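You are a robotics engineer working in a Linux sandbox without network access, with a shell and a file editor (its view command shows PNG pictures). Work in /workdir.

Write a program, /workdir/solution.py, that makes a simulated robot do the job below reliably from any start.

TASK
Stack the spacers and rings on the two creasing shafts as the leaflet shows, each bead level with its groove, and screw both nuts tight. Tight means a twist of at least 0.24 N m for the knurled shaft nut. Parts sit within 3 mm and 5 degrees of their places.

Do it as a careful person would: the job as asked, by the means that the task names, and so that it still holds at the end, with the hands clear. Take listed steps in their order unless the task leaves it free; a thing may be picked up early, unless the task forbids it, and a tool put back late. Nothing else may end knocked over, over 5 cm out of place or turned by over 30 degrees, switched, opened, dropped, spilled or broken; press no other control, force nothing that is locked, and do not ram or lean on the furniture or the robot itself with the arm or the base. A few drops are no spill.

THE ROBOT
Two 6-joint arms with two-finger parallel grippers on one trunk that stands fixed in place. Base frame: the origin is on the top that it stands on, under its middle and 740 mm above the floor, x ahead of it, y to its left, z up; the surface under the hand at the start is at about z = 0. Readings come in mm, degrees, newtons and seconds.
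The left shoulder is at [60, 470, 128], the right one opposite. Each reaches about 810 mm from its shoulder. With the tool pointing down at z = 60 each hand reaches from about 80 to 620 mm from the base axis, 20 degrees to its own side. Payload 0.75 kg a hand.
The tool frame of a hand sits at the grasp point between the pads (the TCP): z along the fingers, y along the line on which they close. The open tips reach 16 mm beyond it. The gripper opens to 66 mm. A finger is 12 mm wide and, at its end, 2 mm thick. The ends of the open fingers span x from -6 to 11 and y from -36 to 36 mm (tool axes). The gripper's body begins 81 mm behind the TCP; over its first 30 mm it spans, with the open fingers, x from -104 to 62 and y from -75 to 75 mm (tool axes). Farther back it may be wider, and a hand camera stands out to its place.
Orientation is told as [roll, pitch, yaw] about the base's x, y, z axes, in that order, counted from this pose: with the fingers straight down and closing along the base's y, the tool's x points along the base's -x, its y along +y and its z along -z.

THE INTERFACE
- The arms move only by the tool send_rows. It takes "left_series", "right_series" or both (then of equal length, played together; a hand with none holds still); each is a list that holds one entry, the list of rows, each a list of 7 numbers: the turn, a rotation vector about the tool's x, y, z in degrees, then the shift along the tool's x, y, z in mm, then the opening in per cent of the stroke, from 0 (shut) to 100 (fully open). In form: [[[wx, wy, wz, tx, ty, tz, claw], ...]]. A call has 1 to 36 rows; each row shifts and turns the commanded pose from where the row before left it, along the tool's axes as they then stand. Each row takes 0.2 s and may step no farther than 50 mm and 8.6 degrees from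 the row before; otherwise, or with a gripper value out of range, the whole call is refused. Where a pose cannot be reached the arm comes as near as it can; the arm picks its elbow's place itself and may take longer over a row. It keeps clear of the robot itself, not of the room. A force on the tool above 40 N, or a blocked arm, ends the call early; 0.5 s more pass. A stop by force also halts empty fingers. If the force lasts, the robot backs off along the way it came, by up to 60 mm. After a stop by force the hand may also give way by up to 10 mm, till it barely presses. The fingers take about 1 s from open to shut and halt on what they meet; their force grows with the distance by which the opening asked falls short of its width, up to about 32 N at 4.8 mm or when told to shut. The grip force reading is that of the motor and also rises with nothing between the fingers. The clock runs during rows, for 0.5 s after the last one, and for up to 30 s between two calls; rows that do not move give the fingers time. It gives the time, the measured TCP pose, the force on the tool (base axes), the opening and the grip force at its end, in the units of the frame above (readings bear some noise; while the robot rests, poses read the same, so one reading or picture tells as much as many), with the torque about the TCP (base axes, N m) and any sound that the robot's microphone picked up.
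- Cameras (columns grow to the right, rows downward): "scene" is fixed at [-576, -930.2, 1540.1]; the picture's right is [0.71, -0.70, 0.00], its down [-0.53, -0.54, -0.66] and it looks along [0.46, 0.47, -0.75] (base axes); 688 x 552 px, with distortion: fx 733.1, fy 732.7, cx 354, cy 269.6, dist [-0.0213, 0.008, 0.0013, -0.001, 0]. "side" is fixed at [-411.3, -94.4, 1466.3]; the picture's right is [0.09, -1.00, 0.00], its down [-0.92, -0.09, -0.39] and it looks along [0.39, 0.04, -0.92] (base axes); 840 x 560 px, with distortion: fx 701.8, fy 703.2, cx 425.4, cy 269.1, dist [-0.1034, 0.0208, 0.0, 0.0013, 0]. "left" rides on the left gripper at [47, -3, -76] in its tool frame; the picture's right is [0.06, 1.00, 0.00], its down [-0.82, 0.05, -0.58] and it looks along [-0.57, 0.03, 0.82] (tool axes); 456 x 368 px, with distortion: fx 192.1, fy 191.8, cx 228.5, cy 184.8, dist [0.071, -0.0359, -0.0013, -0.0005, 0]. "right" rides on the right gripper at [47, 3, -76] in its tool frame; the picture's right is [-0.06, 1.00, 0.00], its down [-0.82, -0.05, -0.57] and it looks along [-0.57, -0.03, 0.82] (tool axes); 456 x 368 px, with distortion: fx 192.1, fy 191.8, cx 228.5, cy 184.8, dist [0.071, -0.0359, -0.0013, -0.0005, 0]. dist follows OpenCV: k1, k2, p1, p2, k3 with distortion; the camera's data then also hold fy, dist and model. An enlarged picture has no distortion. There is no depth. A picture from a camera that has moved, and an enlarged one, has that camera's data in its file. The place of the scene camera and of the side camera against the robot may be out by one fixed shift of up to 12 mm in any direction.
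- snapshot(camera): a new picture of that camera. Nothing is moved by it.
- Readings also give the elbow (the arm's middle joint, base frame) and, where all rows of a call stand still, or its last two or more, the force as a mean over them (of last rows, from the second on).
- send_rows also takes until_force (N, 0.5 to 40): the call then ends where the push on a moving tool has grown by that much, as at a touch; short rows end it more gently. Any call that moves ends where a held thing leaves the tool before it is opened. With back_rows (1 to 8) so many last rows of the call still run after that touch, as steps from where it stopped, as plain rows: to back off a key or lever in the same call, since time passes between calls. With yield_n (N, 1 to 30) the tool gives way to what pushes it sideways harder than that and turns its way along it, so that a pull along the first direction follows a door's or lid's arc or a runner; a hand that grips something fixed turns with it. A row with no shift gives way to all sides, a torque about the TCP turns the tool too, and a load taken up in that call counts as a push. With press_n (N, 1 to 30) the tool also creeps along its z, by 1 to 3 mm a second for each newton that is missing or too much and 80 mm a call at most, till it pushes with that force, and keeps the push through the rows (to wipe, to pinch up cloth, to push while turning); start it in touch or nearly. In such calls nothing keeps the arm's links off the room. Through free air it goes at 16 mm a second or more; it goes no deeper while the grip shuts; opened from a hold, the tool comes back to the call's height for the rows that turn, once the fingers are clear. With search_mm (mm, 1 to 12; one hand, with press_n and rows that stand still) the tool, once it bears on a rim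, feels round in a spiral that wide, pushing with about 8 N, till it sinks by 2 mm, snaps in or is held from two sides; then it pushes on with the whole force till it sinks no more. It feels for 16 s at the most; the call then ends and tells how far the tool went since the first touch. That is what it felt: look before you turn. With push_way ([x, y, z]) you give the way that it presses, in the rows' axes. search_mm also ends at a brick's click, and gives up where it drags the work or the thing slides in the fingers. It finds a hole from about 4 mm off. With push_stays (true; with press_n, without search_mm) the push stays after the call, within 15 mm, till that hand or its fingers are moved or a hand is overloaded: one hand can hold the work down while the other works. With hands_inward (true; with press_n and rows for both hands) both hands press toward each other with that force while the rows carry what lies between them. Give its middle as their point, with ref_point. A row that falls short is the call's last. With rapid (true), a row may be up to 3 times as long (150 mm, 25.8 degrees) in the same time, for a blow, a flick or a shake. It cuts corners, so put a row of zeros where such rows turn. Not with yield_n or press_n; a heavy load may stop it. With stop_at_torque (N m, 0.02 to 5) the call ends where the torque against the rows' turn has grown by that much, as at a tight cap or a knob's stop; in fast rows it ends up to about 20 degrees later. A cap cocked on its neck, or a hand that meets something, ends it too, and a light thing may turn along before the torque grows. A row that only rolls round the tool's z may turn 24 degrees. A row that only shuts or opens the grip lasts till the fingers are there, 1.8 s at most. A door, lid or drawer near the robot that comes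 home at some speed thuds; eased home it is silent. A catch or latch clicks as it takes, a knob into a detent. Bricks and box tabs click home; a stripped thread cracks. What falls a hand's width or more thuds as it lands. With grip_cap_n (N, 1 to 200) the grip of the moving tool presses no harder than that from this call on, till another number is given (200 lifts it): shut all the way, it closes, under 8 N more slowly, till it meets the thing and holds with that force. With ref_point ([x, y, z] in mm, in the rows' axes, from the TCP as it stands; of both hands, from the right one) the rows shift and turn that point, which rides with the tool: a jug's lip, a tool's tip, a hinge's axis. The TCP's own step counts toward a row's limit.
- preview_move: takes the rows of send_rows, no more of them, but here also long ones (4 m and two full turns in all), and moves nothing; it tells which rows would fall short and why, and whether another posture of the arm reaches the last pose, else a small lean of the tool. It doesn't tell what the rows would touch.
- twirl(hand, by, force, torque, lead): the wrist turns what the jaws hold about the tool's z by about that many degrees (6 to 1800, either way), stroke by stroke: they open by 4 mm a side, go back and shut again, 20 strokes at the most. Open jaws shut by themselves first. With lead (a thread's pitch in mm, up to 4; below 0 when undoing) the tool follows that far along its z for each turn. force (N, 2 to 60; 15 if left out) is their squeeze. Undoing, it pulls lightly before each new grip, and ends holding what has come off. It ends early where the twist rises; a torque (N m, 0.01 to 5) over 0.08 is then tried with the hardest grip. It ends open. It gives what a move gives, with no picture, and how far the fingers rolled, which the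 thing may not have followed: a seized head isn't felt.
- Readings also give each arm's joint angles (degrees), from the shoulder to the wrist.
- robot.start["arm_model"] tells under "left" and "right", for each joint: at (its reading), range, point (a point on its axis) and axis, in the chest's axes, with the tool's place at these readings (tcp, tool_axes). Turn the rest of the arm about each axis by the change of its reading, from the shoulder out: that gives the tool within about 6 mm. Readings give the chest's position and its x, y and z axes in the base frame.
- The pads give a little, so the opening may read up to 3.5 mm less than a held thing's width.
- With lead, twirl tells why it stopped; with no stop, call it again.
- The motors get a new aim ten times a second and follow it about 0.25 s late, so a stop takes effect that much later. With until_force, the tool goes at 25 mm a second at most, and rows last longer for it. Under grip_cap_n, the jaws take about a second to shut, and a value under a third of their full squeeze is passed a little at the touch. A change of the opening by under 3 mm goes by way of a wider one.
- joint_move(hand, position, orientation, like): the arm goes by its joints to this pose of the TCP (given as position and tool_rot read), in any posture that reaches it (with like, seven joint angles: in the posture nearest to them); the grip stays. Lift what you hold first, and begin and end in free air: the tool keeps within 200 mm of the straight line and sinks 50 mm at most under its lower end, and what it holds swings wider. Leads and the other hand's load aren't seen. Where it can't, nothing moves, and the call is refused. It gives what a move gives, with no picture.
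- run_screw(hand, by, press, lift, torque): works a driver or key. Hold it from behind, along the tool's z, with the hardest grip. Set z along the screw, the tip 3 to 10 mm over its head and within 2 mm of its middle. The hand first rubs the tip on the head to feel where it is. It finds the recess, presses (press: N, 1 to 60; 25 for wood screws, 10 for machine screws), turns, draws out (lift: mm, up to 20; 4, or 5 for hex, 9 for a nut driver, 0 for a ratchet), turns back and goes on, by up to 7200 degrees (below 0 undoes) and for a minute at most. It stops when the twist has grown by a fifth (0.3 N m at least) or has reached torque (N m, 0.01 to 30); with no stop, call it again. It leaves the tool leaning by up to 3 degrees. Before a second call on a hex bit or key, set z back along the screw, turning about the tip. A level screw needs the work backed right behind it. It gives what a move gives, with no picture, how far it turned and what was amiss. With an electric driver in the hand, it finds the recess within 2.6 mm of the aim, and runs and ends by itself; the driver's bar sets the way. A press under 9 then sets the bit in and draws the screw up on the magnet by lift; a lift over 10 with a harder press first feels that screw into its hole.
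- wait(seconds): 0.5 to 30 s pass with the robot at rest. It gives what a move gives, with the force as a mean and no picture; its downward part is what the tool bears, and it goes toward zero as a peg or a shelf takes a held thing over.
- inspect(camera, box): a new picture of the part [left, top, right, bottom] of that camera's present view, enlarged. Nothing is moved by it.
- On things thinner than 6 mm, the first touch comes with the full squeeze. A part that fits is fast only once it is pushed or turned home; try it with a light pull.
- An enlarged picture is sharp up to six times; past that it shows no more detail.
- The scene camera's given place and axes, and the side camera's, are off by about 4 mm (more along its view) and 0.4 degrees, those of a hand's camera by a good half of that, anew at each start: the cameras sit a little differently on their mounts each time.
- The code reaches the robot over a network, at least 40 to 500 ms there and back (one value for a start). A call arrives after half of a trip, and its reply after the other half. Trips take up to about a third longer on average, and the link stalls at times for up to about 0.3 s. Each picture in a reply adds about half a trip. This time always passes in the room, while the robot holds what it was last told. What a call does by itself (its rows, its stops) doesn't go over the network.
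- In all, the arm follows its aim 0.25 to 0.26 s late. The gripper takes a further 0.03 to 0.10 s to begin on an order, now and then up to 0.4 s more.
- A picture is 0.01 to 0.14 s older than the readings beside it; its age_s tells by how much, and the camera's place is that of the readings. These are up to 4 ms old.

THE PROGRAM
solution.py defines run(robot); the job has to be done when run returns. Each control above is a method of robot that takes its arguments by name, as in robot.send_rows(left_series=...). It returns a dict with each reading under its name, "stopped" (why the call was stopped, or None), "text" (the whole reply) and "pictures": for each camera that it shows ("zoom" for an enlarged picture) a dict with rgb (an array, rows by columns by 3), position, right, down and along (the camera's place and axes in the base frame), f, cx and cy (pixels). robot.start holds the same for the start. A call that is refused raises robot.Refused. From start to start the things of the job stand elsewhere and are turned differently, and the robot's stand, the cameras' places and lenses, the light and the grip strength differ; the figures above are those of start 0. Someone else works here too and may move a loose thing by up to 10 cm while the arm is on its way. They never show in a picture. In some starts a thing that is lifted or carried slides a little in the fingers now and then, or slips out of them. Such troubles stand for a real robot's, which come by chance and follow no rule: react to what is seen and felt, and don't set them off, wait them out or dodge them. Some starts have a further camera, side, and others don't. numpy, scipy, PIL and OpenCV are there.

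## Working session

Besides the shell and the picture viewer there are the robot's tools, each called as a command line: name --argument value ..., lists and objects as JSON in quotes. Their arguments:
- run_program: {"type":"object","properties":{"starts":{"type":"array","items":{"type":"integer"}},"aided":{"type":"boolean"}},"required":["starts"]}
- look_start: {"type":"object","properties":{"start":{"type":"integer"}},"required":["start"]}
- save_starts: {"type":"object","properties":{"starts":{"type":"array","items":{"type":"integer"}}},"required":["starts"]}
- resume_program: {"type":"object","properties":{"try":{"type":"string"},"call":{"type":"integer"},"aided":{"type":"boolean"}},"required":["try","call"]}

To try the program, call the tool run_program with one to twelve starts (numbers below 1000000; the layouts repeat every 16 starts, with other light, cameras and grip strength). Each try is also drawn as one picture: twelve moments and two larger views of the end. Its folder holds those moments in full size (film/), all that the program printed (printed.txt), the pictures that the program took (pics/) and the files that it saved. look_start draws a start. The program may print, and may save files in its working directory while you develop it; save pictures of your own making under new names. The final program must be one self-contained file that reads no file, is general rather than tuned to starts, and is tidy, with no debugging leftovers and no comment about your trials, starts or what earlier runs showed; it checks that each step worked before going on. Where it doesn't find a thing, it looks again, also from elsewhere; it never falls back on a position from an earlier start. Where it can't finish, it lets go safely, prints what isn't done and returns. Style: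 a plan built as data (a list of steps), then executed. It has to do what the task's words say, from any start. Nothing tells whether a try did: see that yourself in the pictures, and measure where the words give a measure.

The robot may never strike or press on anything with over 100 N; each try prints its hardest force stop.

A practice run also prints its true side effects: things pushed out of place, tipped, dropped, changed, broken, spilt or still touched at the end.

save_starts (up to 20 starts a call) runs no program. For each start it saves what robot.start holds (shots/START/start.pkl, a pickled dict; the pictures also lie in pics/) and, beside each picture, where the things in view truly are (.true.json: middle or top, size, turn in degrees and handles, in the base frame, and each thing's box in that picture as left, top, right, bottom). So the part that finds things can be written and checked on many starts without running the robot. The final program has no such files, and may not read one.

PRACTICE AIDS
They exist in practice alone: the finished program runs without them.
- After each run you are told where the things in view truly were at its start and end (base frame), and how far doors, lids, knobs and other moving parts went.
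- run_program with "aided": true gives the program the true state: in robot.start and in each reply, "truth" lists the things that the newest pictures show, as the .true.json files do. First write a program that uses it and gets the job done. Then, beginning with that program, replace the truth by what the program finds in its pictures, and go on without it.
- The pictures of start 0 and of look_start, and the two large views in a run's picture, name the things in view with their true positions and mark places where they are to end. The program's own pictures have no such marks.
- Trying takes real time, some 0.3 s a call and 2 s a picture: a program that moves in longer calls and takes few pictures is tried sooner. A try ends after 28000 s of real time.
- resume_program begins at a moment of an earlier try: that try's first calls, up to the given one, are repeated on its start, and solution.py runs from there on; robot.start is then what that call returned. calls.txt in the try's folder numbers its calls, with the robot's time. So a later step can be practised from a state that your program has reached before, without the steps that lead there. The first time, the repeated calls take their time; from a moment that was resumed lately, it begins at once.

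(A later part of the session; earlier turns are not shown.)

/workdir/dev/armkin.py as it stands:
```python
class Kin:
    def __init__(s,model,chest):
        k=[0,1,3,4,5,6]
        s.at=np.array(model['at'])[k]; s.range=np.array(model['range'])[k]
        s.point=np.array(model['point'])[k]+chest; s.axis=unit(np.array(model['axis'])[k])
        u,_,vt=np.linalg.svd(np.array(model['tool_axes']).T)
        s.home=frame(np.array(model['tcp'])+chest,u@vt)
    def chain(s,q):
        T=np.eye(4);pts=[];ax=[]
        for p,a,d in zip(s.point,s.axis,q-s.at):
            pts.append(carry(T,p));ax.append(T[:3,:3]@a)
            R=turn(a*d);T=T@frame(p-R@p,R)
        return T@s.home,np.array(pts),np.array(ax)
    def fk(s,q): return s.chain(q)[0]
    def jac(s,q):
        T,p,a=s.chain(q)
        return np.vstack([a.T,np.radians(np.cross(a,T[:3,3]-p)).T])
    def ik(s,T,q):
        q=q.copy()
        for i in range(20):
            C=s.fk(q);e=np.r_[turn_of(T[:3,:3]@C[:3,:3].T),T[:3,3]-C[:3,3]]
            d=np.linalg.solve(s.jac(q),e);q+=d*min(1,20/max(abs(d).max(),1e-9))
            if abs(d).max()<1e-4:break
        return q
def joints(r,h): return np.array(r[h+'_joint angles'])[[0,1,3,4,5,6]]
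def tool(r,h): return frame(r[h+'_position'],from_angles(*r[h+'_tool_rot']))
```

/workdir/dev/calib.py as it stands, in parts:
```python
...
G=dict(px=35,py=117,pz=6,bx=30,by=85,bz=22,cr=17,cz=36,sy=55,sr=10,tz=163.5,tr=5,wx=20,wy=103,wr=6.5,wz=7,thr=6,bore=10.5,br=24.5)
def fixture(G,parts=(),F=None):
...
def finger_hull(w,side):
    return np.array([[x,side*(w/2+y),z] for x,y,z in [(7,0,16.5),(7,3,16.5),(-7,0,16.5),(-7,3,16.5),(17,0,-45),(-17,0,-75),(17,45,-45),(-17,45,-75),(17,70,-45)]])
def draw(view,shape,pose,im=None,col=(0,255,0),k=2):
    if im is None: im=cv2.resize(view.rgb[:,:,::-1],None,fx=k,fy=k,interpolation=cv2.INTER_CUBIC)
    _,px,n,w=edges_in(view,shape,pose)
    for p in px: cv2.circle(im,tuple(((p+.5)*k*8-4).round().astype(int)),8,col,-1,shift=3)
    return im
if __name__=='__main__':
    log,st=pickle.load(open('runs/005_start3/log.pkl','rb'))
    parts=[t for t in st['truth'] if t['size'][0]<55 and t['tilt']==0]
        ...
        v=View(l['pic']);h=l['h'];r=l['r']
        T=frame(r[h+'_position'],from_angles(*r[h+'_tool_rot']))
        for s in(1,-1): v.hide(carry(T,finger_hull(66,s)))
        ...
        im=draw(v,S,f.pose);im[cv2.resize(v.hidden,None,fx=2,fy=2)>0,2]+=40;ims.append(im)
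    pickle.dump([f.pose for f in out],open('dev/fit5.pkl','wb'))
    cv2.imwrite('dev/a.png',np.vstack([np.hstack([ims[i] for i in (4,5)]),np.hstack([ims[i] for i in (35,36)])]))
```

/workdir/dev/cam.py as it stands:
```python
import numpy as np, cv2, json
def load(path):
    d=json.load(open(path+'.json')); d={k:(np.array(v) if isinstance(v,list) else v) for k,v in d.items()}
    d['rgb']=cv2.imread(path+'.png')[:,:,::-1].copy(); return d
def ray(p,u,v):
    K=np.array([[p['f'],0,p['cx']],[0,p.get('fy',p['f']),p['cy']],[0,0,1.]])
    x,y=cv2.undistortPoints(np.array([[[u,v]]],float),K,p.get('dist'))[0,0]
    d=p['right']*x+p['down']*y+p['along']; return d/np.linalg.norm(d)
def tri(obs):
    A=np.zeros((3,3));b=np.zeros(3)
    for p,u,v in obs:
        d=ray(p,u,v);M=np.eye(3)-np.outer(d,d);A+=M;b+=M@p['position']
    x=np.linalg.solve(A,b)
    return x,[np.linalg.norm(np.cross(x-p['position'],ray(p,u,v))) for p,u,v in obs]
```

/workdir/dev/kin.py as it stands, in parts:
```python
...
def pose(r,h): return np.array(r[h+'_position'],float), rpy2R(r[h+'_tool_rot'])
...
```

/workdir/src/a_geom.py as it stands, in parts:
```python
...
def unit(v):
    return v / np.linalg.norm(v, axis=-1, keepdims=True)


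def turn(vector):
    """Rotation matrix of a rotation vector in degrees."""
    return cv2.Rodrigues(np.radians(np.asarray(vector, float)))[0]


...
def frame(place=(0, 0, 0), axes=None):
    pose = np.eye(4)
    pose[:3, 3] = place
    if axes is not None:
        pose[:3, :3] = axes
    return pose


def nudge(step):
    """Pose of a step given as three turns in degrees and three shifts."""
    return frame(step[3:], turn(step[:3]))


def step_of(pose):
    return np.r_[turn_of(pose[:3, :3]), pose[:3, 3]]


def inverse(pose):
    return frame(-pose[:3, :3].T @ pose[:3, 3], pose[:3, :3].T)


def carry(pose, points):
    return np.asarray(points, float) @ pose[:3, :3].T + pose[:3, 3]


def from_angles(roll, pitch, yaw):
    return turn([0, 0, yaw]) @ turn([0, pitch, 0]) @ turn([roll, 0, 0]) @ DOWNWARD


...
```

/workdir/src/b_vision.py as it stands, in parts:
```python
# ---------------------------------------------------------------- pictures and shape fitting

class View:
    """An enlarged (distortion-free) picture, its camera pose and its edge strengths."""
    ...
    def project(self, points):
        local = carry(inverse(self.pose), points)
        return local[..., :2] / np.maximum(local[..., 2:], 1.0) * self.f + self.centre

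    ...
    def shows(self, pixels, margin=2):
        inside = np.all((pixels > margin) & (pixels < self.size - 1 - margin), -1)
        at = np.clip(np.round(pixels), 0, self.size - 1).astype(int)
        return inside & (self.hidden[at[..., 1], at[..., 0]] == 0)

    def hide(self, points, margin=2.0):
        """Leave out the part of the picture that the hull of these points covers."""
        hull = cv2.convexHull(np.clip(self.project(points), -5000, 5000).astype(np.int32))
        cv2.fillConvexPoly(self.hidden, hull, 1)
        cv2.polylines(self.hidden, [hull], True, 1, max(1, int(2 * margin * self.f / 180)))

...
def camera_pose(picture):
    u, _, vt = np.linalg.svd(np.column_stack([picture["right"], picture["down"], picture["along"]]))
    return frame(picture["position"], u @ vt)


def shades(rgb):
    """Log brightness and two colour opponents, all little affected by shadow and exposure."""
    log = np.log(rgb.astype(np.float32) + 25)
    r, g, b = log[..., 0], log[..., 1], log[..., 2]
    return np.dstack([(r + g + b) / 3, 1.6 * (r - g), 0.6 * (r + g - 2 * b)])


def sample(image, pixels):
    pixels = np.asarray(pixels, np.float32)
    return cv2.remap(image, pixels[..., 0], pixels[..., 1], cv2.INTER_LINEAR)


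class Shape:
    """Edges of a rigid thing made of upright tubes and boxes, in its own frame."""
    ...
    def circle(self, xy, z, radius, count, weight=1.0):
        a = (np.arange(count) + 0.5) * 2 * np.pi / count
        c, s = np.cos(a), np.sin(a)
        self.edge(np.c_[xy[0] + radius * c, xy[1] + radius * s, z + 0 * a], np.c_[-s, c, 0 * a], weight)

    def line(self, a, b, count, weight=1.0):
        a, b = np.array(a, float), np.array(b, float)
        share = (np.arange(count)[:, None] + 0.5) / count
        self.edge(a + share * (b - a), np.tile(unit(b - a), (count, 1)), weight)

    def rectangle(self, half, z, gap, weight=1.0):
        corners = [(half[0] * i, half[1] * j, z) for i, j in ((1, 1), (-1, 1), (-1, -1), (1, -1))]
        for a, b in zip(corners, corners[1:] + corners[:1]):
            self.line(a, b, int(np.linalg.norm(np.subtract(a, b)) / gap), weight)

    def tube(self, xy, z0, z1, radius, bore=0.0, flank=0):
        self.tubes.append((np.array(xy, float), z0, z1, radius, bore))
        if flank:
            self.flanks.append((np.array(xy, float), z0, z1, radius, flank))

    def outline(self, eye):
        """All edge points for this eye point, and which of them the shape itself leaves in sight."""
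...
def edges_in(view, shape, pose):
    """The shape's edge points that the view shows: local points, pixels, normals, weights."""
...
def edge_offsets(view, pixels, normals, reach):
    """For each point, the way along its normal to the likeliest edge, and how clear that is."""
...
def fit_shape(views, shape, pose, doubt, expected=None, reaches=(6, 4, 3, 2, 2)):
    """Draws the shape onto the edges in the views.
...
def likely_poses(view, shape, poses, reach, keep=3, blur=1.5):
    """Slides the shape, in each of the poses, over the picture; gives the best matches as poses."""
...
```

```bash
cd /workdir; cat > dev/ba.py <<'EOF'
import sys;sys.path.insert(0,'dev')
from calib import *
np.set_printoptions(precision=2,suppress=True,linewidth=200)
log,st=pickle.load(open('runs/005_start3/log.pkl','rb'))
parts=[t for t in st['truth'] if t['size'][0]<55 and t['tilt']==0]
poses=pickle.load(open('dev/fit5.pkl','rb'))
G.update(Fx=182,Fy=16,Fa=0)
def rect(s,half,z,gap,weight=1.0):
    c=[(half[0]*i,half[1]*j,z) for i,j in((1,1),(-1,1),(-1,-1),(1,-1))]
    for k,(a,b) in enumerate(zip(c,c[1:]+c[:1])): s.line(a,b,(11,34)[k%2],weight)
Shape.rectangle=rect
def model(G,P=parts): return fixture(G,P,frame((G['Fx'],G['Fy'],0),turn([0,0,G['Fa']])))
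views=[]
for l in log:
    v=View(l['pic']);h=l['h'];r=l['r'];T=frame(r[h+'_position'],from_angles(*r[h+'_tool_rot']))
    for s in(1,-1): v.hide(carry(T,finger_hull(66,s)),3)
    v.T=T;v.h=h;views.append(v)
S=model(G,());F=frame((182,16,0))
for i,v in enumerate(views):
    E=nudge([3.6,0.3,-7.1,5,-2,3] if v.h=='left' else [.5,-2,-5,-6,2,3])
    c=[poses[i],v.T@inverse(E)@inverse(v.T)@F]
    c+=likely_poses(v,S,c[1:],20) if v.f<200 else [poses[i-1]]
    f=max([fit_shape([v],S,p,[3,3,3,30,30,30]) for p in c],key=lambda f:f.score);poses[i]=f.pose;v.s=f.score
print(np.array([v.s for v in views]))
keys=list(G)
for it,reach in enumerate([6,5,4,3,2.5,2,2,2,2,2]):
    S=model(G);Ss=[model({**G,k:G[k]+.01}) for k in keys]
    H=np.eye(len(keys))*.05;g=np.zeros(len(keys));sc=[]
    for i,v in enumerate(views):
        if it>1:
            f=fit_shape([v],S,poses[i],[3,3,3,30,30,30],reaches=(reach+1,reach));poses[i]=f.pose;sc.append(f.score)
        P=poses[i];eye=carry(inverse(P),v.place)
        pts,tan,w,free=S.outline(eye);px=v.project(carry(P,pts));keep=free&v.shows(px)
        if keep.sum()<20: continue
        n=unit((v.project(carry(P,pts+.1*tan))-px+1e-9)[keep]@[[0,1],[-1,0]]);px=px[keep]
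        gr=max(1,v.f/500)
        o,cl=edge_offsets(v,px,n,reach*gr);o/=gr
        d=lambda PP,X:((v.project(carry(PP,X[keep]))-px)*n).sum(1)/.01/gr
        Jp=np.array([d(P@nudge(np.eye(6)[k]*.01),pts) for k in range(6)]).T
        Jg=np.array([d(P,s.outline(eye)[0]) for s in Ss]).T
        W=w[keep]*cl/(1+(o/(.3*reach))**2)**2*(3 if v.f>200 else 1)
        A=np.linalg.inv(Jp.T@(Jp*W[:,None])+np.eye(6)*1e-3);B=Jg.T@(Jp*W[:,None])
        H+=Jg.T@(Jg*W[:,None])-B@A@B.T;g+=Jg.T@(W*o)-B@A@Jp.T@(W*o)
    if it<2:
        m=np.array([k[0]=='F' for k in keys]);dx=np.zeros(len(keys));dx[m]=1.5*np.linalg.solve(H[m][:,m],g[m])
    else: dx=np.linalg.solve(H,g)*1.3
    for k,x in zip(keys,dx): G[k]+=x
    if it%3==0: print(np.mean(sc or [0]).round(3),{k:round(float(x),2) for k,x in G.items()})
print(np.array(sc))
F=frame((G['Fx'],G['Fy'],0),turn([0,0,G['Fa']]))
pickle.dump((G,poses,sc),open('dev/ba5.pkl','wb'))
ims=[draw(views[i],S,poses[i],k=1.5) for i in(4,5,6,35,36,37)]
cv2.imwrite('dev/a.png',np.vstack([np.hstack(ims[:3]),np.hstack(ims[3:])]))
EOF
time python3 dev/ba.py
```

```text
[0.   0.68 0.72 0.71 0.72 0.58 0.77 0.69 0.7  0.72 0.71 0.72 0.71 0.7  0.64 0.59 0.72 0.7  0.67 0.68 0.71 0.71 0.71 0.71 0.74 0.69 0.62 0.64 0.   0.62 0.68 0.61 0.79 0.62 0.62 0.6  0.6  0.65 0.62
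 0.6  0.59 0.6  0.62 0.66 0.57 0.6  0.57 0.63 0.62 0.61 0.64 0.62 0.61 0.65 0.61 0.62 0.61 0.67 0.58 0.71 0.61 0.63]
0.0 {'px': 35.0, 'py': 117.0, 'pz': 6.0, 'bx': 30.0, 'by': 85.0, 'bz': 22.0, 'cr': 17.0, 'cz': 36.0, 'sy': 55.0, 'sr': 10.0, 'tz': 163.5, 'tr': 5.0, 'wx': 20.0, 'wy': 103.0, 'wr': 6.5, 'wz': 7.0, 'thr': 6.0, 'bore': 10.5, 'br': 24.5, 'Fx': 181.4, 'Fy': 15.64, 'Fa': 0.01}
0.736 {'px': 35.67, 'py': 117.77, 'pz': 7.39, 'bx': 30.81, 'by': 86.77, 'bz': 24.92, 'cr': 18.85, 'cz': 39.04, 'sy': 55.12, 'sr': 9.79, 'tz': 167.8, 'tr': 5.06, 'wx': 19.97, 'wy': 103.01, 'wr': 6.99, 'wz': 9.06, 'thr': 5.85, 'bore': 9.99, 'br': 24.72, 'Fx': 180.35, 'Fy': 14.83, 'Fa': 0.07}
0.77 {'px': 35.67, 'py': 117.78, 'pz': 7.6, 'bx': 30.98, 'by': 87.53, 'bz': 25.91, 'cr': 18.9, 'cz': 39.37, 'sy': 55.13, 'sr': 9.74, 'tz': 168.59, 'tr': 5.05, 'wx': 20.02, 'wy': 102.99, 'wr': 7.05, 'wz': 9.12, 'thr': 5.78, 'bore': 9.96, 'br': 24.76, 'Fx': 180.28, 'Fy': 14.87, 'Fa': 0.09}
0.772 {'px': 35.67, 'py': 117.79, 'pz': 7.59, 'bx': 31.17, 'by': 87.8, 'bz': 26.22, 'cr': 18.92, 'cz': 39.38, 'sy': 55.13, 'sr': 9.73, 'tz': 168.65, 'tr': 5.06, 'wx': 20.02, 'wy': 102.99, 'wr': 7.06, 'wz': 9.13, 'thr': 5.77, 'bore': 9.95, 'br': 24.77, 'Fx': 180.28, 'Fy': 14.9, 'Fa': 0.09}
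[0.93 0.83 0.8  0.8  0.8  0.76 0.77 0.81 0.8  0.82 0.8  0.8  0.84 0.85 0.84 0.85 0.82 0.83 0.83 0.82 0.84 0.83 0.78 0.76 0.81 0.76 0.77 0.74 0.29 0.76 0.75 0.84 0.82 0.75 0.76 0.75 0.73 0.81 0.76
 0.74 0.75 0.74 0.76 0.78 0.79 0.79 0.79 0.76 0.77 0.77 0.77 0.78 0.78 0.75 0.68 0.78 0.71 0.7  0.71 0.73 0.67 0.68]
real	1m40.914s
user	1m33.804s
sys	0m5.368s
```

View /workdir/dev/a.png

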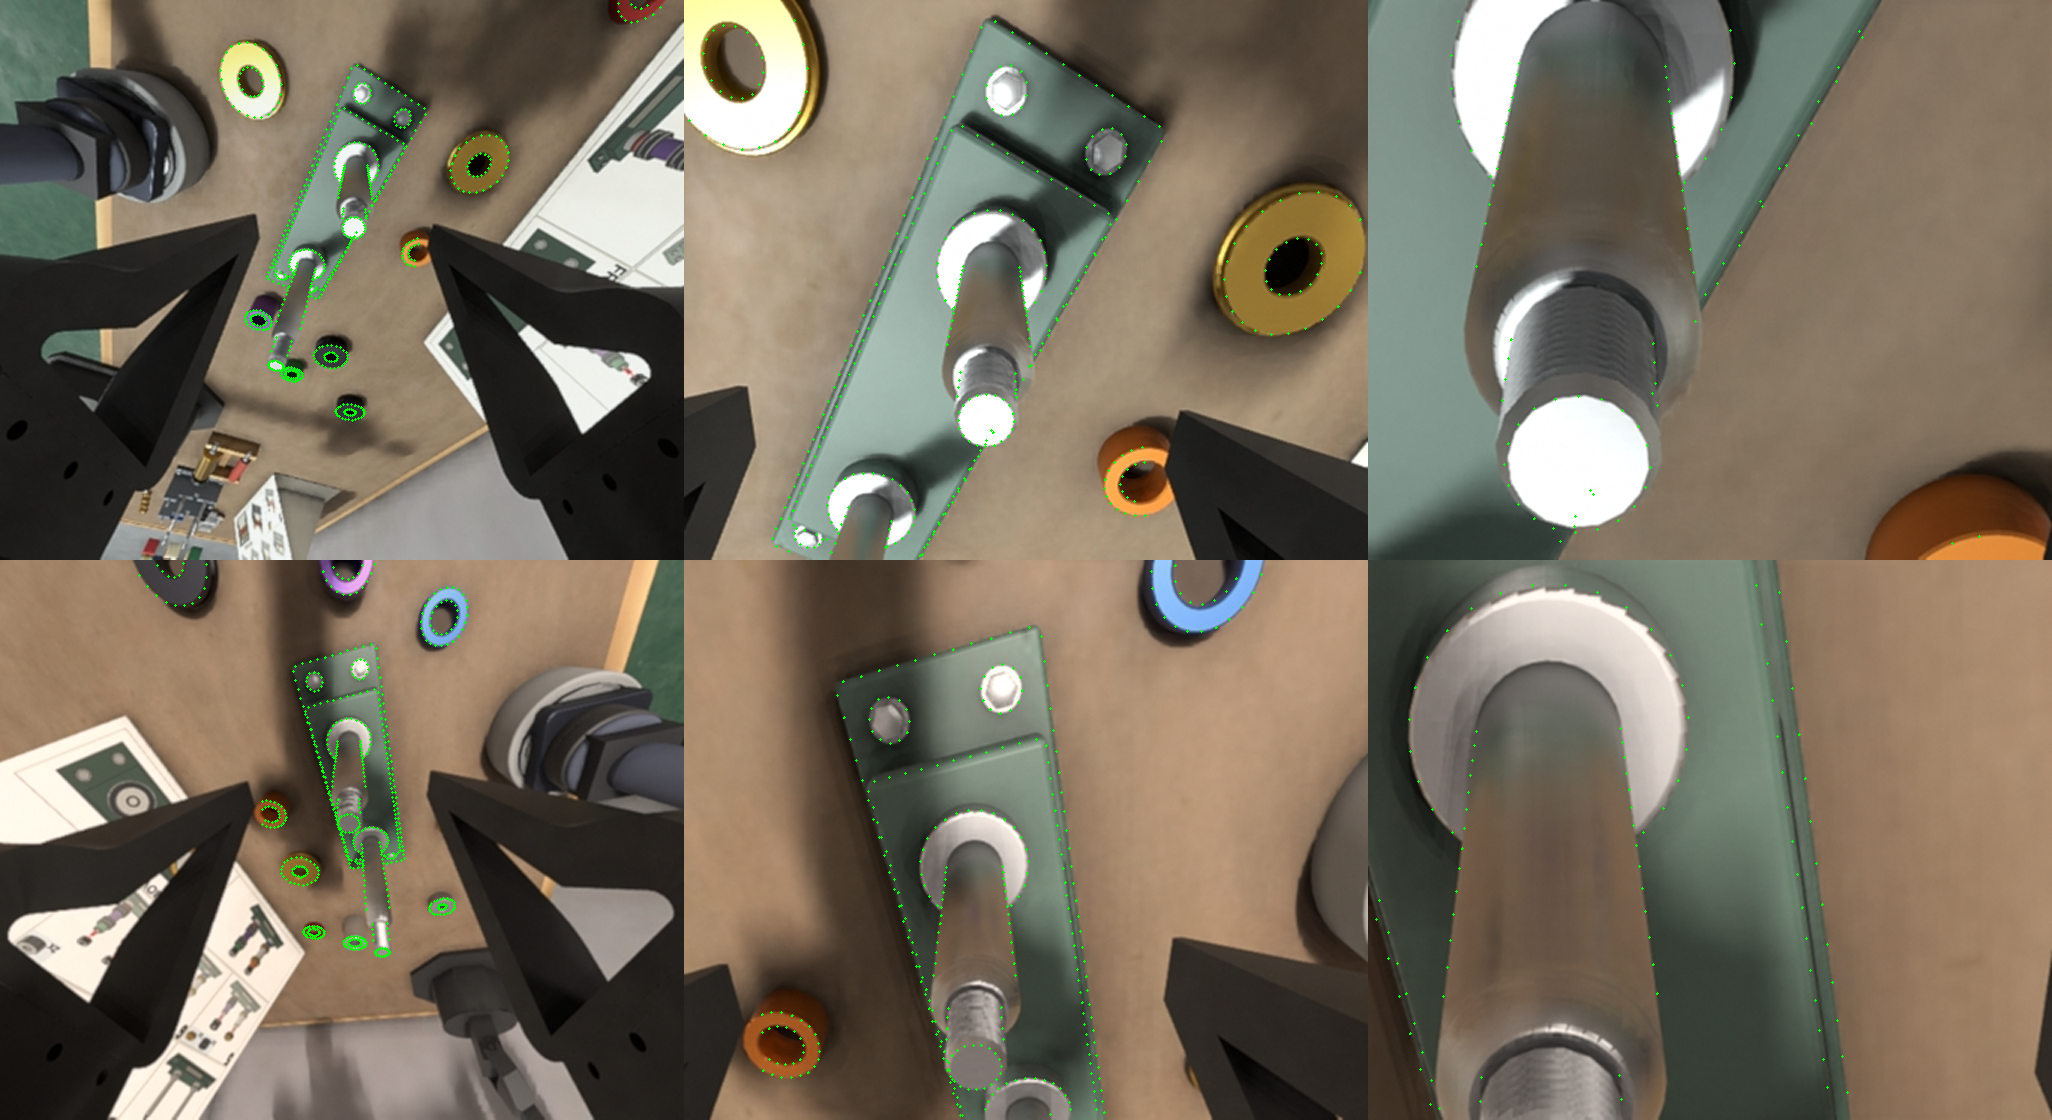

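```bash
cd /workdir
cat > dev/t2.py <<'EOF'
import pickle
exec(open('src/a_geom.py').read()+open('src/b_vision.py').read()+open('dev/armkin.py').read())
np.set_printoptions(precision=2,suppress=True,linewidth=200)
log,st=pickle.load(open('runs/005_start3/log.pkl','rb'))
G,poses,sc=pickle.load(open('dev/ba5.pkl','rb'))
F=frame((G['Fx'],G['Fy'],0),turn([0,0,G['Fa']]))
for h in('left','right'):
    K=Kin(st['arm_model'][h],np.array(st['chest position']));D=[]
    for l,P,s in zip(log,poses,sc):
        if l['h']!=h or s<.6 or l['pic']['f']>200: continue
        r=l['r'];T=tool(r,h);q=K.ik(T,joints(r,h));C=camera_pose(l['pic'])
        D.append((q,F@inverse(P)@C,inverse(T)@C,r,T))
    M=np.array([step_of(d[2]) for d in D]);print('mount',M.mean(0),M.std(0))
    mount=nudge(M.mean(0))
    def res(x):
        o=[step_of(inverse(K.fk(q+x[:6])@nudge(x[6:12]))@Ct@inverse(mount))/[.1,.1,.1,.4,.4,.4] for q,Ct,*_ in D[1:]]
        return np.r_[np.ravel(o),x[:6]/3,x[6:9]/.25,x[9:12]/2]
    x=optimize.least_squares(res,np.zeros(12),loss='soft_l1').x;print(h,x)
    for q,Ct,_,r,T in D:
        Tt=Ct@inverse(mount)@inverse(nudge(x[6:]))
        J=K.jac(q);tau=J[:3].T@np.array(r[h+'_ft_torque'])+np.degrees(J[3:]).T@np.array(r[h+'_force'])/1000
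        print(q.round(0),step_of(inverse(K.fk(q+x[:6]))@Tt).round(1),'dq',(K.ik(Tt,q)-q).round(1),'tau',tau.round(1)[[0,1,2,4]])
EOF
python3 dev/t2.py | sed 's/  */ /g'
```

```text
mount [-28.08 -26.57 83.7 46.39 -2.69 -76.64] [0.11 0.12 0.04 0.28 0.35 0.61]
left [-1.18 -0.32 -0.11 3.76 0.88 7. -0.05 -0.21 -0.02 3.03 0.57 -0.55]
[ -0. -19. 91. -0. 108. -0.] [ 0.1 0.8 0.2 -9.4 2.4 -3.5] dq [-2.1 2. -2.7 4. 2. 6. ] tau [-0.3 0.2 -2.4 -1.2]
[ 42. -18. 96. -0. 103. 2.] [ 0.3 -0.1 0.1 -1.8 2. -0.5] dq [-1.9 -0.1 -0.3 4.1 0.8 6.3] tau [-0.1 0.6 2. 0.9]
[71. 2. 82. -1. 97. -4.] [-0.1 -0. -0. 0.1 0. 0.2] dq [-1.1 -0.4 -0. 3.7 0.8 7. ] tau [-0.1 0.9 3.3 2. ]
[74. 13. 74. -1. 95. -2.] [ 0. -0.1 0. 0.4 0. 0.1] dq [-1.2 -0.5 0.1 3.8 0.7 7. ] tau [-0.5 0.9 3.7 2.6]
[74. 13. 79. -1. 89. -2.] [ 0. 0. -0. 0.3 0.1 0.1] dq [-1.2 -0.3 -0.1 3.8 0.9 7. ] tau [-0.3 -1.6 -2.2 -0.6]
[74. 15. 76. -1. 90. -1.] [ 0. -0. 0.1 0.1 0.1 0.3] dq [-1.2 -0.4 0. 3.8 0.8 6.9] tau [-0.2 1.1 3.8 2.2]
[74. 13. 81. -1. 88. -1.] [0. 0.1 0. 0.1 0.1 0.3] dq [-1.2 -0.3 -0.1 3.8 0.9 6.9] tau [-0.2 -0.3 -4. -2.7]
[72. 13. 81. -1. 88. -3.] [-0.1 -0. -0. 0.3 0.1 0.2] dq [-1.2 -0.4 0. 3.7 0.8 7.1] tau [-0.1 1.5 2.3 0.7]
[75. 12. 81. -1. 88. -0.] [-0. -0. 0.1 0.1 -0.1 0.1] dq [-1.2 -0.4 -0. 3.8 0.8 6.9] tau [ 0.4 -0.1 -3.8 -2.7]
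[74. 12. 76. -1. 92. -1.] [-0. -0. -0. 0.4 0.1 0.2] dq [-1.2 -0.4 0.1 3.7 0.8 7. ] tau [0. 0.9 3.6 2.1]
[74. 13. 76. -1. 92. 28.] [ 0.1 0.1 0. -0.7 0.8 -0. ] dq [-1.4 -0.3 -0.1 3.9 0.9 6.8] tau [ 0. -0.1 0.9 0.8]
[74. 13. 76. -1. 92. 73.] [ 0. 0.2 0.1 -3. 0.5 -0. ] dq [-1.7 -0.3 -0.1 4. 0.9 6.4] tau [0. 0.8 2.5 1.5]
[ 74. 13. 75. -1. 93. -46.] [-0.1 -0. -0. 0.7 -1.8 0.3] dq [-1. -0.7 0.5 3.7 0.6 7.2] tau [0. 0.2 0.9 0.7]
[ 74. 13. 75. -1. 92. -96.] [-0.1 0.1 0. -0.1 -3.8 0.3] dq [-1.1 -1.2 1.2 3.7 0.3 7. ] tau [0. 0.8 2.8 1.5]
[74. 13. 75. -1. 93. -7.] [-0. -0. 0. 0.5 -0.2 0.1] dq [-1.1 -0.4 0.1 3.7 0.8 7. ] tau [-0.1 0.1 1. 0.7]
[ 77. 47. 18. -1. 116. -4.] [ 0.1 -0.4 -0.1 0.3 -1. -2. ] dq [-1.1 -1.3 1.4 3.8 -0.1 7.1] tau [-0.1 -0.4 -0.2 -0.1]
[ 77. 43. 34. -1. 107. -4.] [-0. 0.5 -0.1 1.5 0.1 2.8] dq [-1.2 -0.6 1. 3.8 0.6 7. ] tau [-0.3 2. 0.2 -1. ]
[ 77. 47. 21. -1. 112. -3.] [-0. 0.1 -0.1 0.9 -0.8 1. ] dq [-1.1 -1.2 1.9 3.7 -0.1 7.1] tau [-0.1 -0.2 1. 1.7]
[ 77. 38. 41. -1. 103. -3.] [ 0. 0. 0.1 0.4 -0.3 0.5] dq [-1.2 -0.5 0.3 3.8 0.7 7. ] tau [-0.1 -0.4 -3.2 -3.3]
[ 77. 47. 16. -1. 118. -4.] [ 0.1 -1.9 -0.1 -2.2 -1.3 -9.4] dq [ -1.1 4.7 -12.2 4. 6.1 7.6] tau [-0.2 -0.1 0.8 1.5]
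[ 58. -1. 97. 18. 92. -23.] [ 0. -0. -0. -0.1 0.5 -0.6] dq [-1.3 -0.3 -0.2 3.8 1. 6.9] tau [-0.4 -0.1 -3.6 -2.6]
[ 64. -20. 118. 7. 60. -18.] [ 0. -0.2 -0. 0.2 0.2 -1.7] dq [-1.3 -0.6 -0.1 3.8 1. 6.9] tau [-0.3 -0.2 -2.5 -1.3]
[ 71. 7. 87. -4. 106. -10.] [-0. 0.1 0.1 -0.4 -0.1 1. ] dq [-1.2 -0.3 0. 3.8 0.7 7. ] tau [-0.2 0.4 2.8 1.2]
[ 66. -11. 113. -1. 78. -5.] [-0.1 0.1 -0.1 -0.5 -0.3 -0.6] dq [-1.1 -0.2 -0.4 3.7 1.1 7.2] tau [ 0.3 -0.5 -2.9 -1.3]
[ 66. -9. 120. -1. 69. -4.] [-0.2 0.1 -0. -0.3 0.3 -0.2] dq [-1.1 -0.2 -0.3 3.6 1. 7.1] tau [ 0. -1.6 -1.9 -0. ]
[ 81. -14. 121. -1. 74. 11.] [-0.1 0. -0.1 -0.4 -0.3 -0.2] dq [-1.1 -0.2 -0.3 3.7 1. 7.2] tau [-0.2 0.3 -1.5 -1.6]
[ 50. -25. 126. -1. 80. -20.] [ 0.1 -0. -0.1 -0.3 0.9 -0.8] dq [-1.5 -0.3 -0.3 3.8 1. 6.8] tau [-0.1 -0.4 -2.9 -1.9]
[ 50. -26. 112. -1. 96. -20.] [ 0. -0.1 0.1 -0.3 0.5 -0.7] dq [-1.4 -0.3 -0.3 3.8 0.9 6.8] tau [-0.3 1. 1.7 -0.2]
mount [-26.84 -28.5 90.34 47.16 3.3 -75.97] [0.05 0.04 0.03 0.31 0.21 0.14]
right [ 0.52 -0.1 0.3 -0.3 -1.61 -4.45 0.32 -0.04 -0.02 -1.36 1.73 -1.52]
[ 0. -19. 91. -0. 109. 0.] [ 0.1 -0.7 0.1 6.9 -1.9 -2.3] dq [-0. -1.6 1.1 -0.3 -1.6 -4.9] tau [-0. 0.3 -1.4 -0.7]
[ 43. -18. 96. -0. 103. 3.] [ 0.2 -0.3 0.1 3.4 1.3 -1.6] dq [ 1. -0.8 0.6 -0.5 -1.5 -3.9] tau [-0. 0.6 2.7 1.5]
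[71. 2. 82. -1. 97. -4.] [-0. 0.1 0.1 -0.4 0.5 -0.6] dq [ 0.6 0.1 -0. -0.3 -1.3 -4.3] tau [-0.1 0.5 3.6 2.5]
[74. 13. 74. -1. 95. -2.] [-0.1 -0.1 -0. 0.4 -0.5 0.1] dq [ 0.4 -0.3 0.6 -0.2 -1.8 -4.6] tau [-0.3 0.8 3.8 2.8]
[74. 13. 79. -1. 89. -2.] [ 0. -0.1 -0. 0.2 0. 0.2] dq [ 0.5 -0.2 0.5 -0.3 -1.8 -4.5] tau [ 0.4 -1.3 -1.9 -0.5]
[74. 16. 75. -1. 90. -1.] [-0.2 -0.1 -0.1 0.4 -0.8 0.6] dq [ 0.3 -0.2 0.6 -0.1 -1.9 -4.7] tau [-0. 0.8 3.6 2.2]
[74. 13. 80. -1. 89. -1.] [ 0. -0.1 0. 0.3 0.1 0.3] dq [ 0.5 -0.2 0.5 -0.3 -1.8 -4.4] tau [ 0.5 -0.4 -4.1 -2.7]
[72. 13. 80. -1. 89. -3.] [ 0. -0.1 -0. 0.5 -0.2 0.2] dq [ 0.5 -0.2 0.5 -0.3 -1.8 -4.5] tau [-0. 1.4 2.3 0.9]
[75. 12. 81. -1. 88. -1.] [-0. -0.1 -0. 0.1 -0.2 0.5] dq [ 0.5 -0.2 0.5 -0.3 -1.8 -4.5] tau [ 0.1 -0.3 -3.9 -2.6]
[74. 12. 76. -1. 92. -1.] [-0. -0.1 -0. 0.6 -0.2 0.3] dq [ 0.5 -0.3 0.7 -0.3 -1.9 -4.5] tau [0.2 1.3 3.8 2. ]
[74. 13. 76. -1. 92. 28.] [-0.2 -0.2 -0.1 1.2 -1.1 -0.1] dq [ 0.4 -0.6 0.9 -0.2 -2. -4.7] tau [0.1 1.2 4. 2.2]
[74. 13. 76. -1. 92. 74.] [-0.2 -0.1 0. 0.9 -2. 0.1] dq [ 0.5 -0.7 1.2 -0.3 -2.1 -4.4] tau [-0.1 0.8 3. 1.8]
[ 74. 13. 76. -1. 92. -46.] [ 0. 0.1 0.1 -0.6 0.3 -0.1] dq [ 0.6 -0. 0.2 -0.4 -1.5 -4.2] tau [0.1 0.2 1.7 1.2]
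[ 74. 13. 76. -1. 92. -96.] [ 0.1 -0. 0. -0.9 -0.2 0. ] dq [ 0.6 -0.2 0.4 -0.2 -1.8 -4.3] tau [0.1 0.4 2. 1.3]
[74. 13. 76. -1. 92. -7.] [-0.1 -0.3 -0.1 0.6 -0.4 0.2] dq [ 0.4 -0.4 0.8 -0.1 -2. -4.7] tau [0. 1.4 3.8 2. ]
[ 77. 45. 23. -1. 113. -4.] [ 0. -0. 0. -0.4 -0.5 0.4] dq [ 0.5 0. 0.1 -0.3 -1.6 -4.5] tau [-0.5 2.4 3.7 3.6]
[ 77. 43. 33. -1. 107. -4.] [ 0.2 0. 0.1 -0.3 -0.4 0.2] dq [ 0.6 0. 0.1 -0.5 -1.5 -4.4] tau [ 0.3 -1.8 -5.2 -5.3]
[ 77. 47. 23. -1. 111. -3.] [ 0.1 0. 0. -0.5 -0.3 0.4] dq [ 0.5 0.3 -0.5 -0.4 -1.3 -4.4] tau [-0.4 2.1 3.4 3.5]
[ 77. 39. 40. -1. 104. -3.] [ 0.1 0.1 0. -0.4 -0.4 0.3] dq [ 0.5 0.1 -0.1 -0.4 -1.4 -4.5] tau [-0. -1.5 -5.1 -4.8]
[ 77. 48. 15. -1. 118. -4.] [ 0.2 0. 0. -0.7 -0. 0.6] dq [ 0.6 1.2 -2.2 -0.5 -0.4 -4.5] tau [-0. 0.1 1. 1.6]
[ 58. -1. 98. 17. 92. -23.] [-0.1 0. -0.1 -0.5 0.7 -0.2] dq [ 0.6 -0. 0.2 -0.2 -1.5 -4.4] tau [-0.5 -0. -3. -1.8]
[ 65. -20. 118. 7. 60. -18.] [ 0.2 0.1 -0.1 -1. 0.7 -1. ] dq [ 0.9 -0.1 0. -0.7 -1.4 -4. ] tau [-0.4 -0.3 -3.2 -1.6]
[ 70. 7. 87. -4. 106. -10.] [-0.2 0.1 0. 0.1 0.3 0. ] dq [ 0.5 -0. 0.3 -0.1 -1.5 -4.4] tau [-0.1 0.8 3.2 1.2]
[ 66. -11. 113. -1. 78. -4.] [-0.1 0. -0. 0. 0.6 -0.6] dq [ 0.6 -0.1 0.2 -0.2 -1.5 -4.5] tau [-0. -0.1 -3.2 -1.7]
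[ 66. -9. 121. -1. 68. -4.] [-0.3 0.1 -0.1 -0.2 -0.1 -0. ] dq [ 0.3 0.1 0.1 -0. -1.4 -4.8] tau [ 0.3 -1.1 -1.5 0. ]
[ 81. -14. 121. -1. 74. 11.] [-0.2 0.1 0. -0.5 1. -0.7] dq [ 0.6 0. 0. -0.1 -1.4 -4.4] tau [-0.1 0.8 -0.5 -1.2]
[ 49. -9. 115. -1. 74. -21.] [ 0.1 0.2 -0. 0. 1.1 -0.5] dq [ 0.9 -0.1 0.2 -0.5 -1.4 -4.1] tau [0.1 0.3 2.8 1.9]
[ 50. -25. 126. -1. 80. -20.] [ 0.2 0.2 0.1 0.1 1.8 -0.9] dq [ 1.2 -0.2 0.2 -0.6 -1.3 -3.7] tau [-0. -0.2 -3.1 -2.1]
[ 50. -26. 112. -1. 95. -20.] [ 0.2 0.1 -0.1 0.3 1.7 -1.2] dq [ 1.1 -0.2 0.2 -0.5 -1.3 -4. ] tau [-0.1 0.8 1.7 -0.1]
```

```bash
cd /workdir
cat > dev/t3.py <<'EOF'
import sys; sys.path.insert(0,'dev')
from cam import *
np.set_printoptions(precision=1,suppress=True)
a=load('shots/3/pics/000_scene'); b=load('shots/3/pics/000_side')
P=[]
for p,q in [((356,79),(272,68)),((549,166),(497,47)),((476,324),(494,181)),((307,220),(301,200))]:
    x,e=tri([(a,*p),(b,*q)]);print(x,np.round(e,1));P.append(x)
P=np.array(P);print(np.linalg.norm(P-np.roll(P,1,0),axis=1))
EOF
python3 dev/t3.py
```

```text
[483.3 317.5 272.6] [0.4 0.4]
[526.4 -93.5 272.7] [0.1 0.1]
[ 380.2 -110.2   15.7] [0.3 0.3]
[339.  306.9  11.7] [0.3 0.3]
[298.3 413.2 296.2 419.1]
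```

```bash
cd /workdir; cat > src/c_things.py <<'EOF'
# ---------------------------------------------------------------- the things and how to find them

class Kind:
    """A sort of part: sizes in mm, and its colour as two opponents against a neutral grey."""

    def __init__(self, height, radius, face, bore, tint):
        self.height, self.radius, self.face, self.bore = height, radius, face, bore
        self.tint = np.array(tint, float)
        self.shape = Shape()
        self.add_to(self.shape, (0, 0), 0, 48)

    def add_to(self, shape, xy, foot, count):
        top = foot + self.height
        shape.circle(xy, top, self.face, count)
        shape.circle(xy, top, self.bore, count * 2 // 3)
        shape.circle(xy, foot, self.face, count, 0.3)
        shape.tube(xy, foot, top, self.face, self.bore, flank=self.height // 6)


KINDS = {
    "red spacer": Kind(10, 17.0, 16.8, 10.3, (1.5, 0.6)),
    "blue spacer": Kind(14, 17.0, 16.8, 10.3, (-0.8, -0.8)),
    "green spacer": Kind(20, 17.0, 16.8, 10.3, (-1.1, 0.1)),
    "orange spacer": Kind(24, 17.0, 16.8, 10.3, (0.9, 1.1)),
    "purple spacer": Kind(34, 17.0, 16.8, 10.3, (0.6, -0.7)),
    "silver spacer": Kind(42, 17.0, 16.8, 10.3, (0.0, 0.0)),
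    "brass bead ring": Kind(14, 26.5, 24.8, 10.3, (0.3, 1.1)),
    "black groove ring": Kind(22, 25.0, 24.8, 10.3, (0.0, -0.1)),
    "knurled nut": Kind(15, 18.0, 17.6, 6.2, (0.0, 0.0)),
}
NUT = "knurled nut"

SHAFTS = {"bead": np.array([0.0, 55.1]), "groove": np.array([0.0, -55.1])}
COLLAR_TOP, SHOULDER, TIP = 39.7, 146.0, 168.7
PLATE, BLOCK = (35.7, 117.8, 7.6), (31.2, 87.8, 26.2)
BOARD = np.array([[0, 210, 2], [0, -210, 2], [148, -210, 259], [148, 210, 259]], float)


def fixture_shape(stacks):
    """The bolted plate with its two shafts, and the parts named in stacks on them."""
    shape = Shape()
    for (x, y, z), weight in ((PLATE, 1.0), (BLOCK, 0.5)):
        shape.rectangle((x, y), z, 6, weight)
        shape.boxes.append(((-x, -y, -5), (x, y, z)))
    for xy in ((20, 103), (-20, 103), (20, -103), (-20, -103)):
        shape.circle(xy, 9.1, 7.05, 12)
    for shaft, xy in SHAFTS.items():
        shape.circle(xy, 39.4, 18.9, 28)
        shape.tube(xy, 20, 39.4, 18.9)
        level = COLLAR_TOP
        for name in stacks.get(shaft, ()):
            KINDS[name].add_to(shape, xy, level, 24)
            level += KINDS[name].height
        shape.tube(xy, 20, 141, 9.7)
        shape.tube(xy, 141, SHOULDER, 8.0)
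        shape.tube(xy, SHOULDER, TIP, 5.0)
        if level < 134:
            shape.flanks.append((xy, level, 140, 9.73, int((140 - level) / 7)))
        shape.tube(xy, SHOULDER, 166, 5.8, flank=4)
        shape.circle(xy, TIP, 5.05, 20, 1.5)
    return shape


def leaflet_shape():
    shape = Shape()
    for a, b in zip(BOARD, np.roll(BOARD, 1, 0)):
        shape.line(a, b, 30)
    return shape


def grid(xs, ys, z=0.0):
    x, y = np.meshgrid(xs, ys, indexing="ij")
    return np.stack([x, y, np.full(x.shape, float(z))], -1)


def neutral_shades(view):
    """The picture's shades, with the colour cast taken out by way of the brown bench top."""
    colour = shades(view.rgb)
    pixels = view.project(grid(np.arange(-40, 400, 12), np.arange(-440, 441, 12))).reshape(-1, 2)
    pixels = pixels[view.shows(pixels)]
    if len(pixels) > 20:
        seen = sample(colour, pixels[None])[0]
        brown = seen[np.linalg.norm(seen[:, 1:] - BENCH_TINT, axis=1) < 0.25]
        if len(brown) > 10:
            colour = colour - np.r_[np.median(brown[:, 0]), np.median(brown[:, 1:], 0) - BENCH_TINT]
    return colour.astype(np.float32)


BENCH_TINT = np.array([0.27, 0.30])


def find_on_bench(view, shape, mask, inside, outside, xs, ys, yaws):
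    """Finds an upright thing by where the mask covers its inside points and not the outside ones."""
    places = grid(xs, ys).reshape(-1, 1, 3)
    mask = cv2.GaussianBlur(mask.astype(np.float32), (0, 0), 1.0)
    guesses = []
    for yaw in yaws:
        axes = turn([0, 0, yaw])
        cover = [sample(mask, view.project(places + points @ axes.T)).mean(1) for points in (inside, outside)]
        match = cover[0] - cover[1]
        guesses.append((match.max(), frame(places[match.argmax(), 0], axes)))
    fits = []
    for _, guess in sorted(guesses, key=lambda entry: -entry[0])[:3]:
        for pose in likely_poses(view, shape, [guess], 8, keep=2):
            fits.append(fit_shape([view], shape, pose, (0.4, 0.4, 10, 30, 30, 8), guess, (8, 6, 4, 3, 2, 2)))
    return max(fits, key=lambda fit: fit.score, default=None)


def find_fixture(view):
    green = neutral_shades(view)[..., 1] < -0.05
    inside = grid((-26, 0, 26), np.linspace(-108, 108, 11), 12).reshape(-1, 3)
    outside = np.vstack([grid((-52, 52), np.linspace(-108, 108, 7), 12).reshape(-1, 3),
                         grid((-26, 0, 26), (-134, 134), 12).reshape(-1, 3)])
    return find_on_bench(view, fixture_shape({}), green, inside, outside,
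                         np.arange(70, 330, 5), np.arange(-160, 161, 5), np.arange(-40, 41, 4))


def find_leaflet(view):
    colour = neutral_shades(view)
    white = (colour[..., 0] > 0.3) & (colour[..., 1] < 0.2)
    middle = BOARD.mean(0)
    rim = leaflet_shape().points[::2] - middle
    return find_on_bench(view, leaflet_shape(), white, middle + 0.93 * rim, middle + 1.07 * rim,
                         np.arange(250, 480, 8), np.arange(-260, 261, 8), np.arange(-24, 25, 3))


EOF
cat > dev/common.py <<'EOF'
import sys,pickle,json,glob,os
for f in sorted(glob.glob('/workdir/src/[a-y]_*.py')): exec(compile(open(f).read(),f,'exec'))
np.set_printoptions(precision=2,suppress=True,linewidth=200)
STARTS=list(range(32))+[1003,2004,3005,4007]
def start(s): return pickle.load(open(f'/workdir/shots/{s}/start.pkl','rb'))
def truth(s):
    T={}
    for f in glob.glob(f'/workdir/shots/{s}/pics/*.true.json'):
        for t in json.load(open(f))['things']: T[(t['name'],tuple(t['centre']))]=t
    return list(T.values())
def undist(p,k=1.5):
    K=np.array([[p['f'],0,p['cx']],[0,p['fy'],p['cy']],[0,0,1]]);h,w=p['rgb'].shape[:2]
    N=np.array([[p['f']*k,0,p['cx']*k],[0,p['f']*k,p['cy']*k],[0,0,1]])
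    m=cv2.initUndistortRectifyMap(K,p['dist'],None,N,(int(w*k),int(h*k)),cv2.CV_32FC1)
    return dict(p,rgb=cv2.remap(p['rgb'],*m,cv2.INTER_CUBIC),f=p['f']*k,cx=p['cx']*k,cy=p['cy']*k)
def draw(view,shape,pose,im=None,col=(0,255,0),k=1):
    if im is None: im=cv2.resize(view.rgb[:,:,::-1],None,fx=k,fy=k,interpolation=cv2.INTER_CUBIC)
    _,px,n,w=edges_in(view,shape,pose)
    for p in px: cv2.circle(im,tuple(((p+.5)*k*8-4).round().astype(int)),8,col,-1,shift=3)
    return im
def sheet(ims,cols,path='/workdir/dev/a.png'):
    h=max(i.shape[0] for i in ims);w=max(i.shape[1] for i in ims);rows=-(-len(ims)//cols)
    o=np.zeros((rows*h,cols*w,3),np.uint8)
    for k,i in enumerate(ims): o[k//cols*h:k//cols*h+i.shape[0],k%cols*w:k%cols*w+i.shape[1]]=i
    cv2.imwrite(path,o)
EOF
cat > dev/t4.py <<'EOF'
from common import *
out={}
for s in STARTS:
    d=start(s);line=f'{s:4d}'
    for c in('scene','side'):
        v=View(undist(d['pictures'][c],1));f=find_fixture(v);l=find_leaflet(v);out[s,c]=(f.pose,f.score,l.pose,l.score)
        line+=f' | F {f.score:.2f} {f.pose[:3,3].round(0)} {step_of(f.pose)[2]:.0f} L {l.score:.2f} {l.pose[:2,3].round(0)} {step_of(l.pose)[2]:.0f}'
    print(line.replace('.]',']').replace('. ',' ').replace('  ',' '))
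pickle.dump(out,open('dev/fx.pkl','wb'))
EOF
time python3 dev/t4.py
```

```text
  0 | F 0.73 [128 -25  6] -0 L 0.69 [334 -60] -1 | F 0.56 [127 -32 -0] 0 L 0.90 [324 -78] -0
  1 | F 0.75 [174 21  7] 0 L 0.93 [360 77] -1 | F 0.78 [189 12 -2] -0 L 0.74 [374 72] -1
  2 | F 0.67 [179  8  5] -0 L 0.95 [364 36] -6 | F 0.80 [184  6 -2] -0 L 0.96 [373 43] -5
  3 | F 0.74 [178 12  3] -0 L 0.92 [354 97] 5 | F 0.79 [183  6 -5] -0 L 0.89 [364 98] 6
  4 | F 0.72 [174 17 -2] 0 L 0.82 [326 12] -5 | F 0.85 [171  9  4] -0 L 0.79 [328  8] -5
  5 | F 0.83 [182 14 -3] 0 L 0.94 [342 125] 4 | F 0.82 [171 16 -3] 0 L 0.92 [336 124] 3
  6 | F 0.69 [176  5 -5] 0 L 0.93 [356 85] -3 | F 0.80 [185  9 -4] -0 L 0.95 [366 92] -2
  7 | F 0.69 [205 23  3] -0 L 0.71 [387 56] 5 | F 0.75 [187 19 -2] 0 L 0.73 [356 41] 5
  8 | F 0.70 [167 29  0] 1 L 0.74 [360 -19] 5 | F 0.74 [173 21  0] 0 L 0.93 [370 -21] 5
  9 | F 0.64 [181 -7  2] -0 L 0.84 [363 62] 4 | F 0.78 [185  8 -2] 0 L 0.94 [366 81] 4
 10 | F 0.76 [179 16  5] 0 L 0.86 [341 -29] 6 | F 0.81 [192 14 -4] 0 L 0.97 [355 -27] 7
 11 | F 0.71 [173 14  5] -1 L 0.82 [350 -26] 4 | F 0.80 [186 22  1] 0 L 0.96 [364 -14] 6
 12 | F 0.64 [174 30  3] 0 L 0.84 [341 25] -4 | F 0.82 [180 32  1] -0 L 0.78 [356 34] -4
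 13 | F 0.69 [129 -36  2] -0 L 0.82 [304 -51] -1 | F 0.82 [135 -33 -1] 0 L 0.95 [309 -46] 0
 14 | F 0.72 [125 -27  4] 0 L 0.72 [326 97] -13 | F 0.87 [127 -36 -1] 0 L 0.95 [316 79] -13
 15 | F 0.73 [182  0 -3] 0 L 0.83 [321 -85] -2 | F 0.70 [183 14 -2] 0 L 0.78 [322 -72] -1
 16 | F 0.68 [136 -31  1] -0 L 0.66 [337 -72] -0 | F 0.74 [132 -33  5] -0 L 0.92 [325 -81] -1
 17 | F 0.65 [185 18 -4] -0 L 0.96 [369 71] -2 | F 0.82 [186 20 -1] 0 L 0.80 [373 81] -1
 18 | F 0.73 [180 11  0] -0 L 0.87 [369 44] -5 | F 0.80 [184 16  1] 0 L 0.93 [375 50] -5
 19 | F 0.84 [182 15 -10] 0 L 0.91 [358 109] 7 | F 0.78 [178  7  2] -0 L 0.84 [357 96] 6
 20 | F 0.77 [169 19  8] 0 L 0.62 [328 19] -4 | F 0.83 [172 17 -0] -0 L 0.72 [333 15] -5
 21 | F 0.74 [180 16  1] -0 L 0.77 [342 115] 2 | F 0.77 [175 17  2] 0 L 0.80 [339 123] 3
 22 | F 0.72 [173 18 -1] 0 L 0.84 [352 98] -3 | F 0.78 [173 20  1] -0 L 0.85 [357 102] -2
 23 | F 0.69 [186 23  8] -0 L 0.83 [369 53] 6 | F 0.76 [174 22  3] 0 L 0.83 [344 44] 4
 24 | F 0.79 [176  7 -3] 0 L 0.95 [368 -33] 5 | F 0.83 [178  7  1] 0 L 0.86 [377 -38] 5
 25 | F 0.83 [173 14 -4] -0 L 0.92 [351 88] 5 | F 0.81 [179 15  1] 0 L 0.91 [359 85] 4
 26 | F 0.65 [165 29 -1] -0 L 0.81 [325 -18] 6 | F 0.78 [172 24  3] 0 L 0.95 [338 -17] 6
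 27 | F 0.73 [175 12 -3] -0 L 0.82 [353 -27] 5 | F 0.85 [183 21  1] 0 L 0.97 [363 -14] 6
 28 | F 0.70 [189  7  0] -1 L 0.75 [358 -2] -5 | F 0.85 [181 14 -2] 0 L 0.53 [364 16] -4
 29 | F 0.67 [125 -42  5] 0 L 0.66 [304 -54] 1 | F 0.38 [106 -40  1] 18 L 0.89 [300 -52] -0
 30 | F 0.65 [129 -29  6] 0 L 0.87 [331 93] -12 | F 0.83 [133 -29 -1] 0 L 0.91 [321 86] -14
 31 | F 0.61 [198 12  3] -0 L 0.67 [352 -57] -2 | F 0.80 [186 18 -2] 0 L 0.84 [323 -69] -2
1003 | F 0.67 [168  9 -2] -0 L 0.79 [344 -30] 5 | F 0.81 [173 15 -1] -0 L 0.84 [354 -22] 5
2004 | F 0.76 [184 16  2] -0 L 0.86 [338 10] -5 | F 0.82 [193 16 -5] 0 L 0.84 [353 19] -4
3005 | F 0.72 [129 -26  3] -0 L 0.64 [312 -39] 0 | F 0.79 [127 -31 -1] 0 L 0.97 [301 -45] 0
4007 | F 0.67 [182  1 -3] -0 L 0.85 [349 19] 3 | F 0.87 [190  9 -1] 0 L 0.96 [359 36] 5
real	1m9.412s
user	1m5.068s
sys	0m5.565s
```

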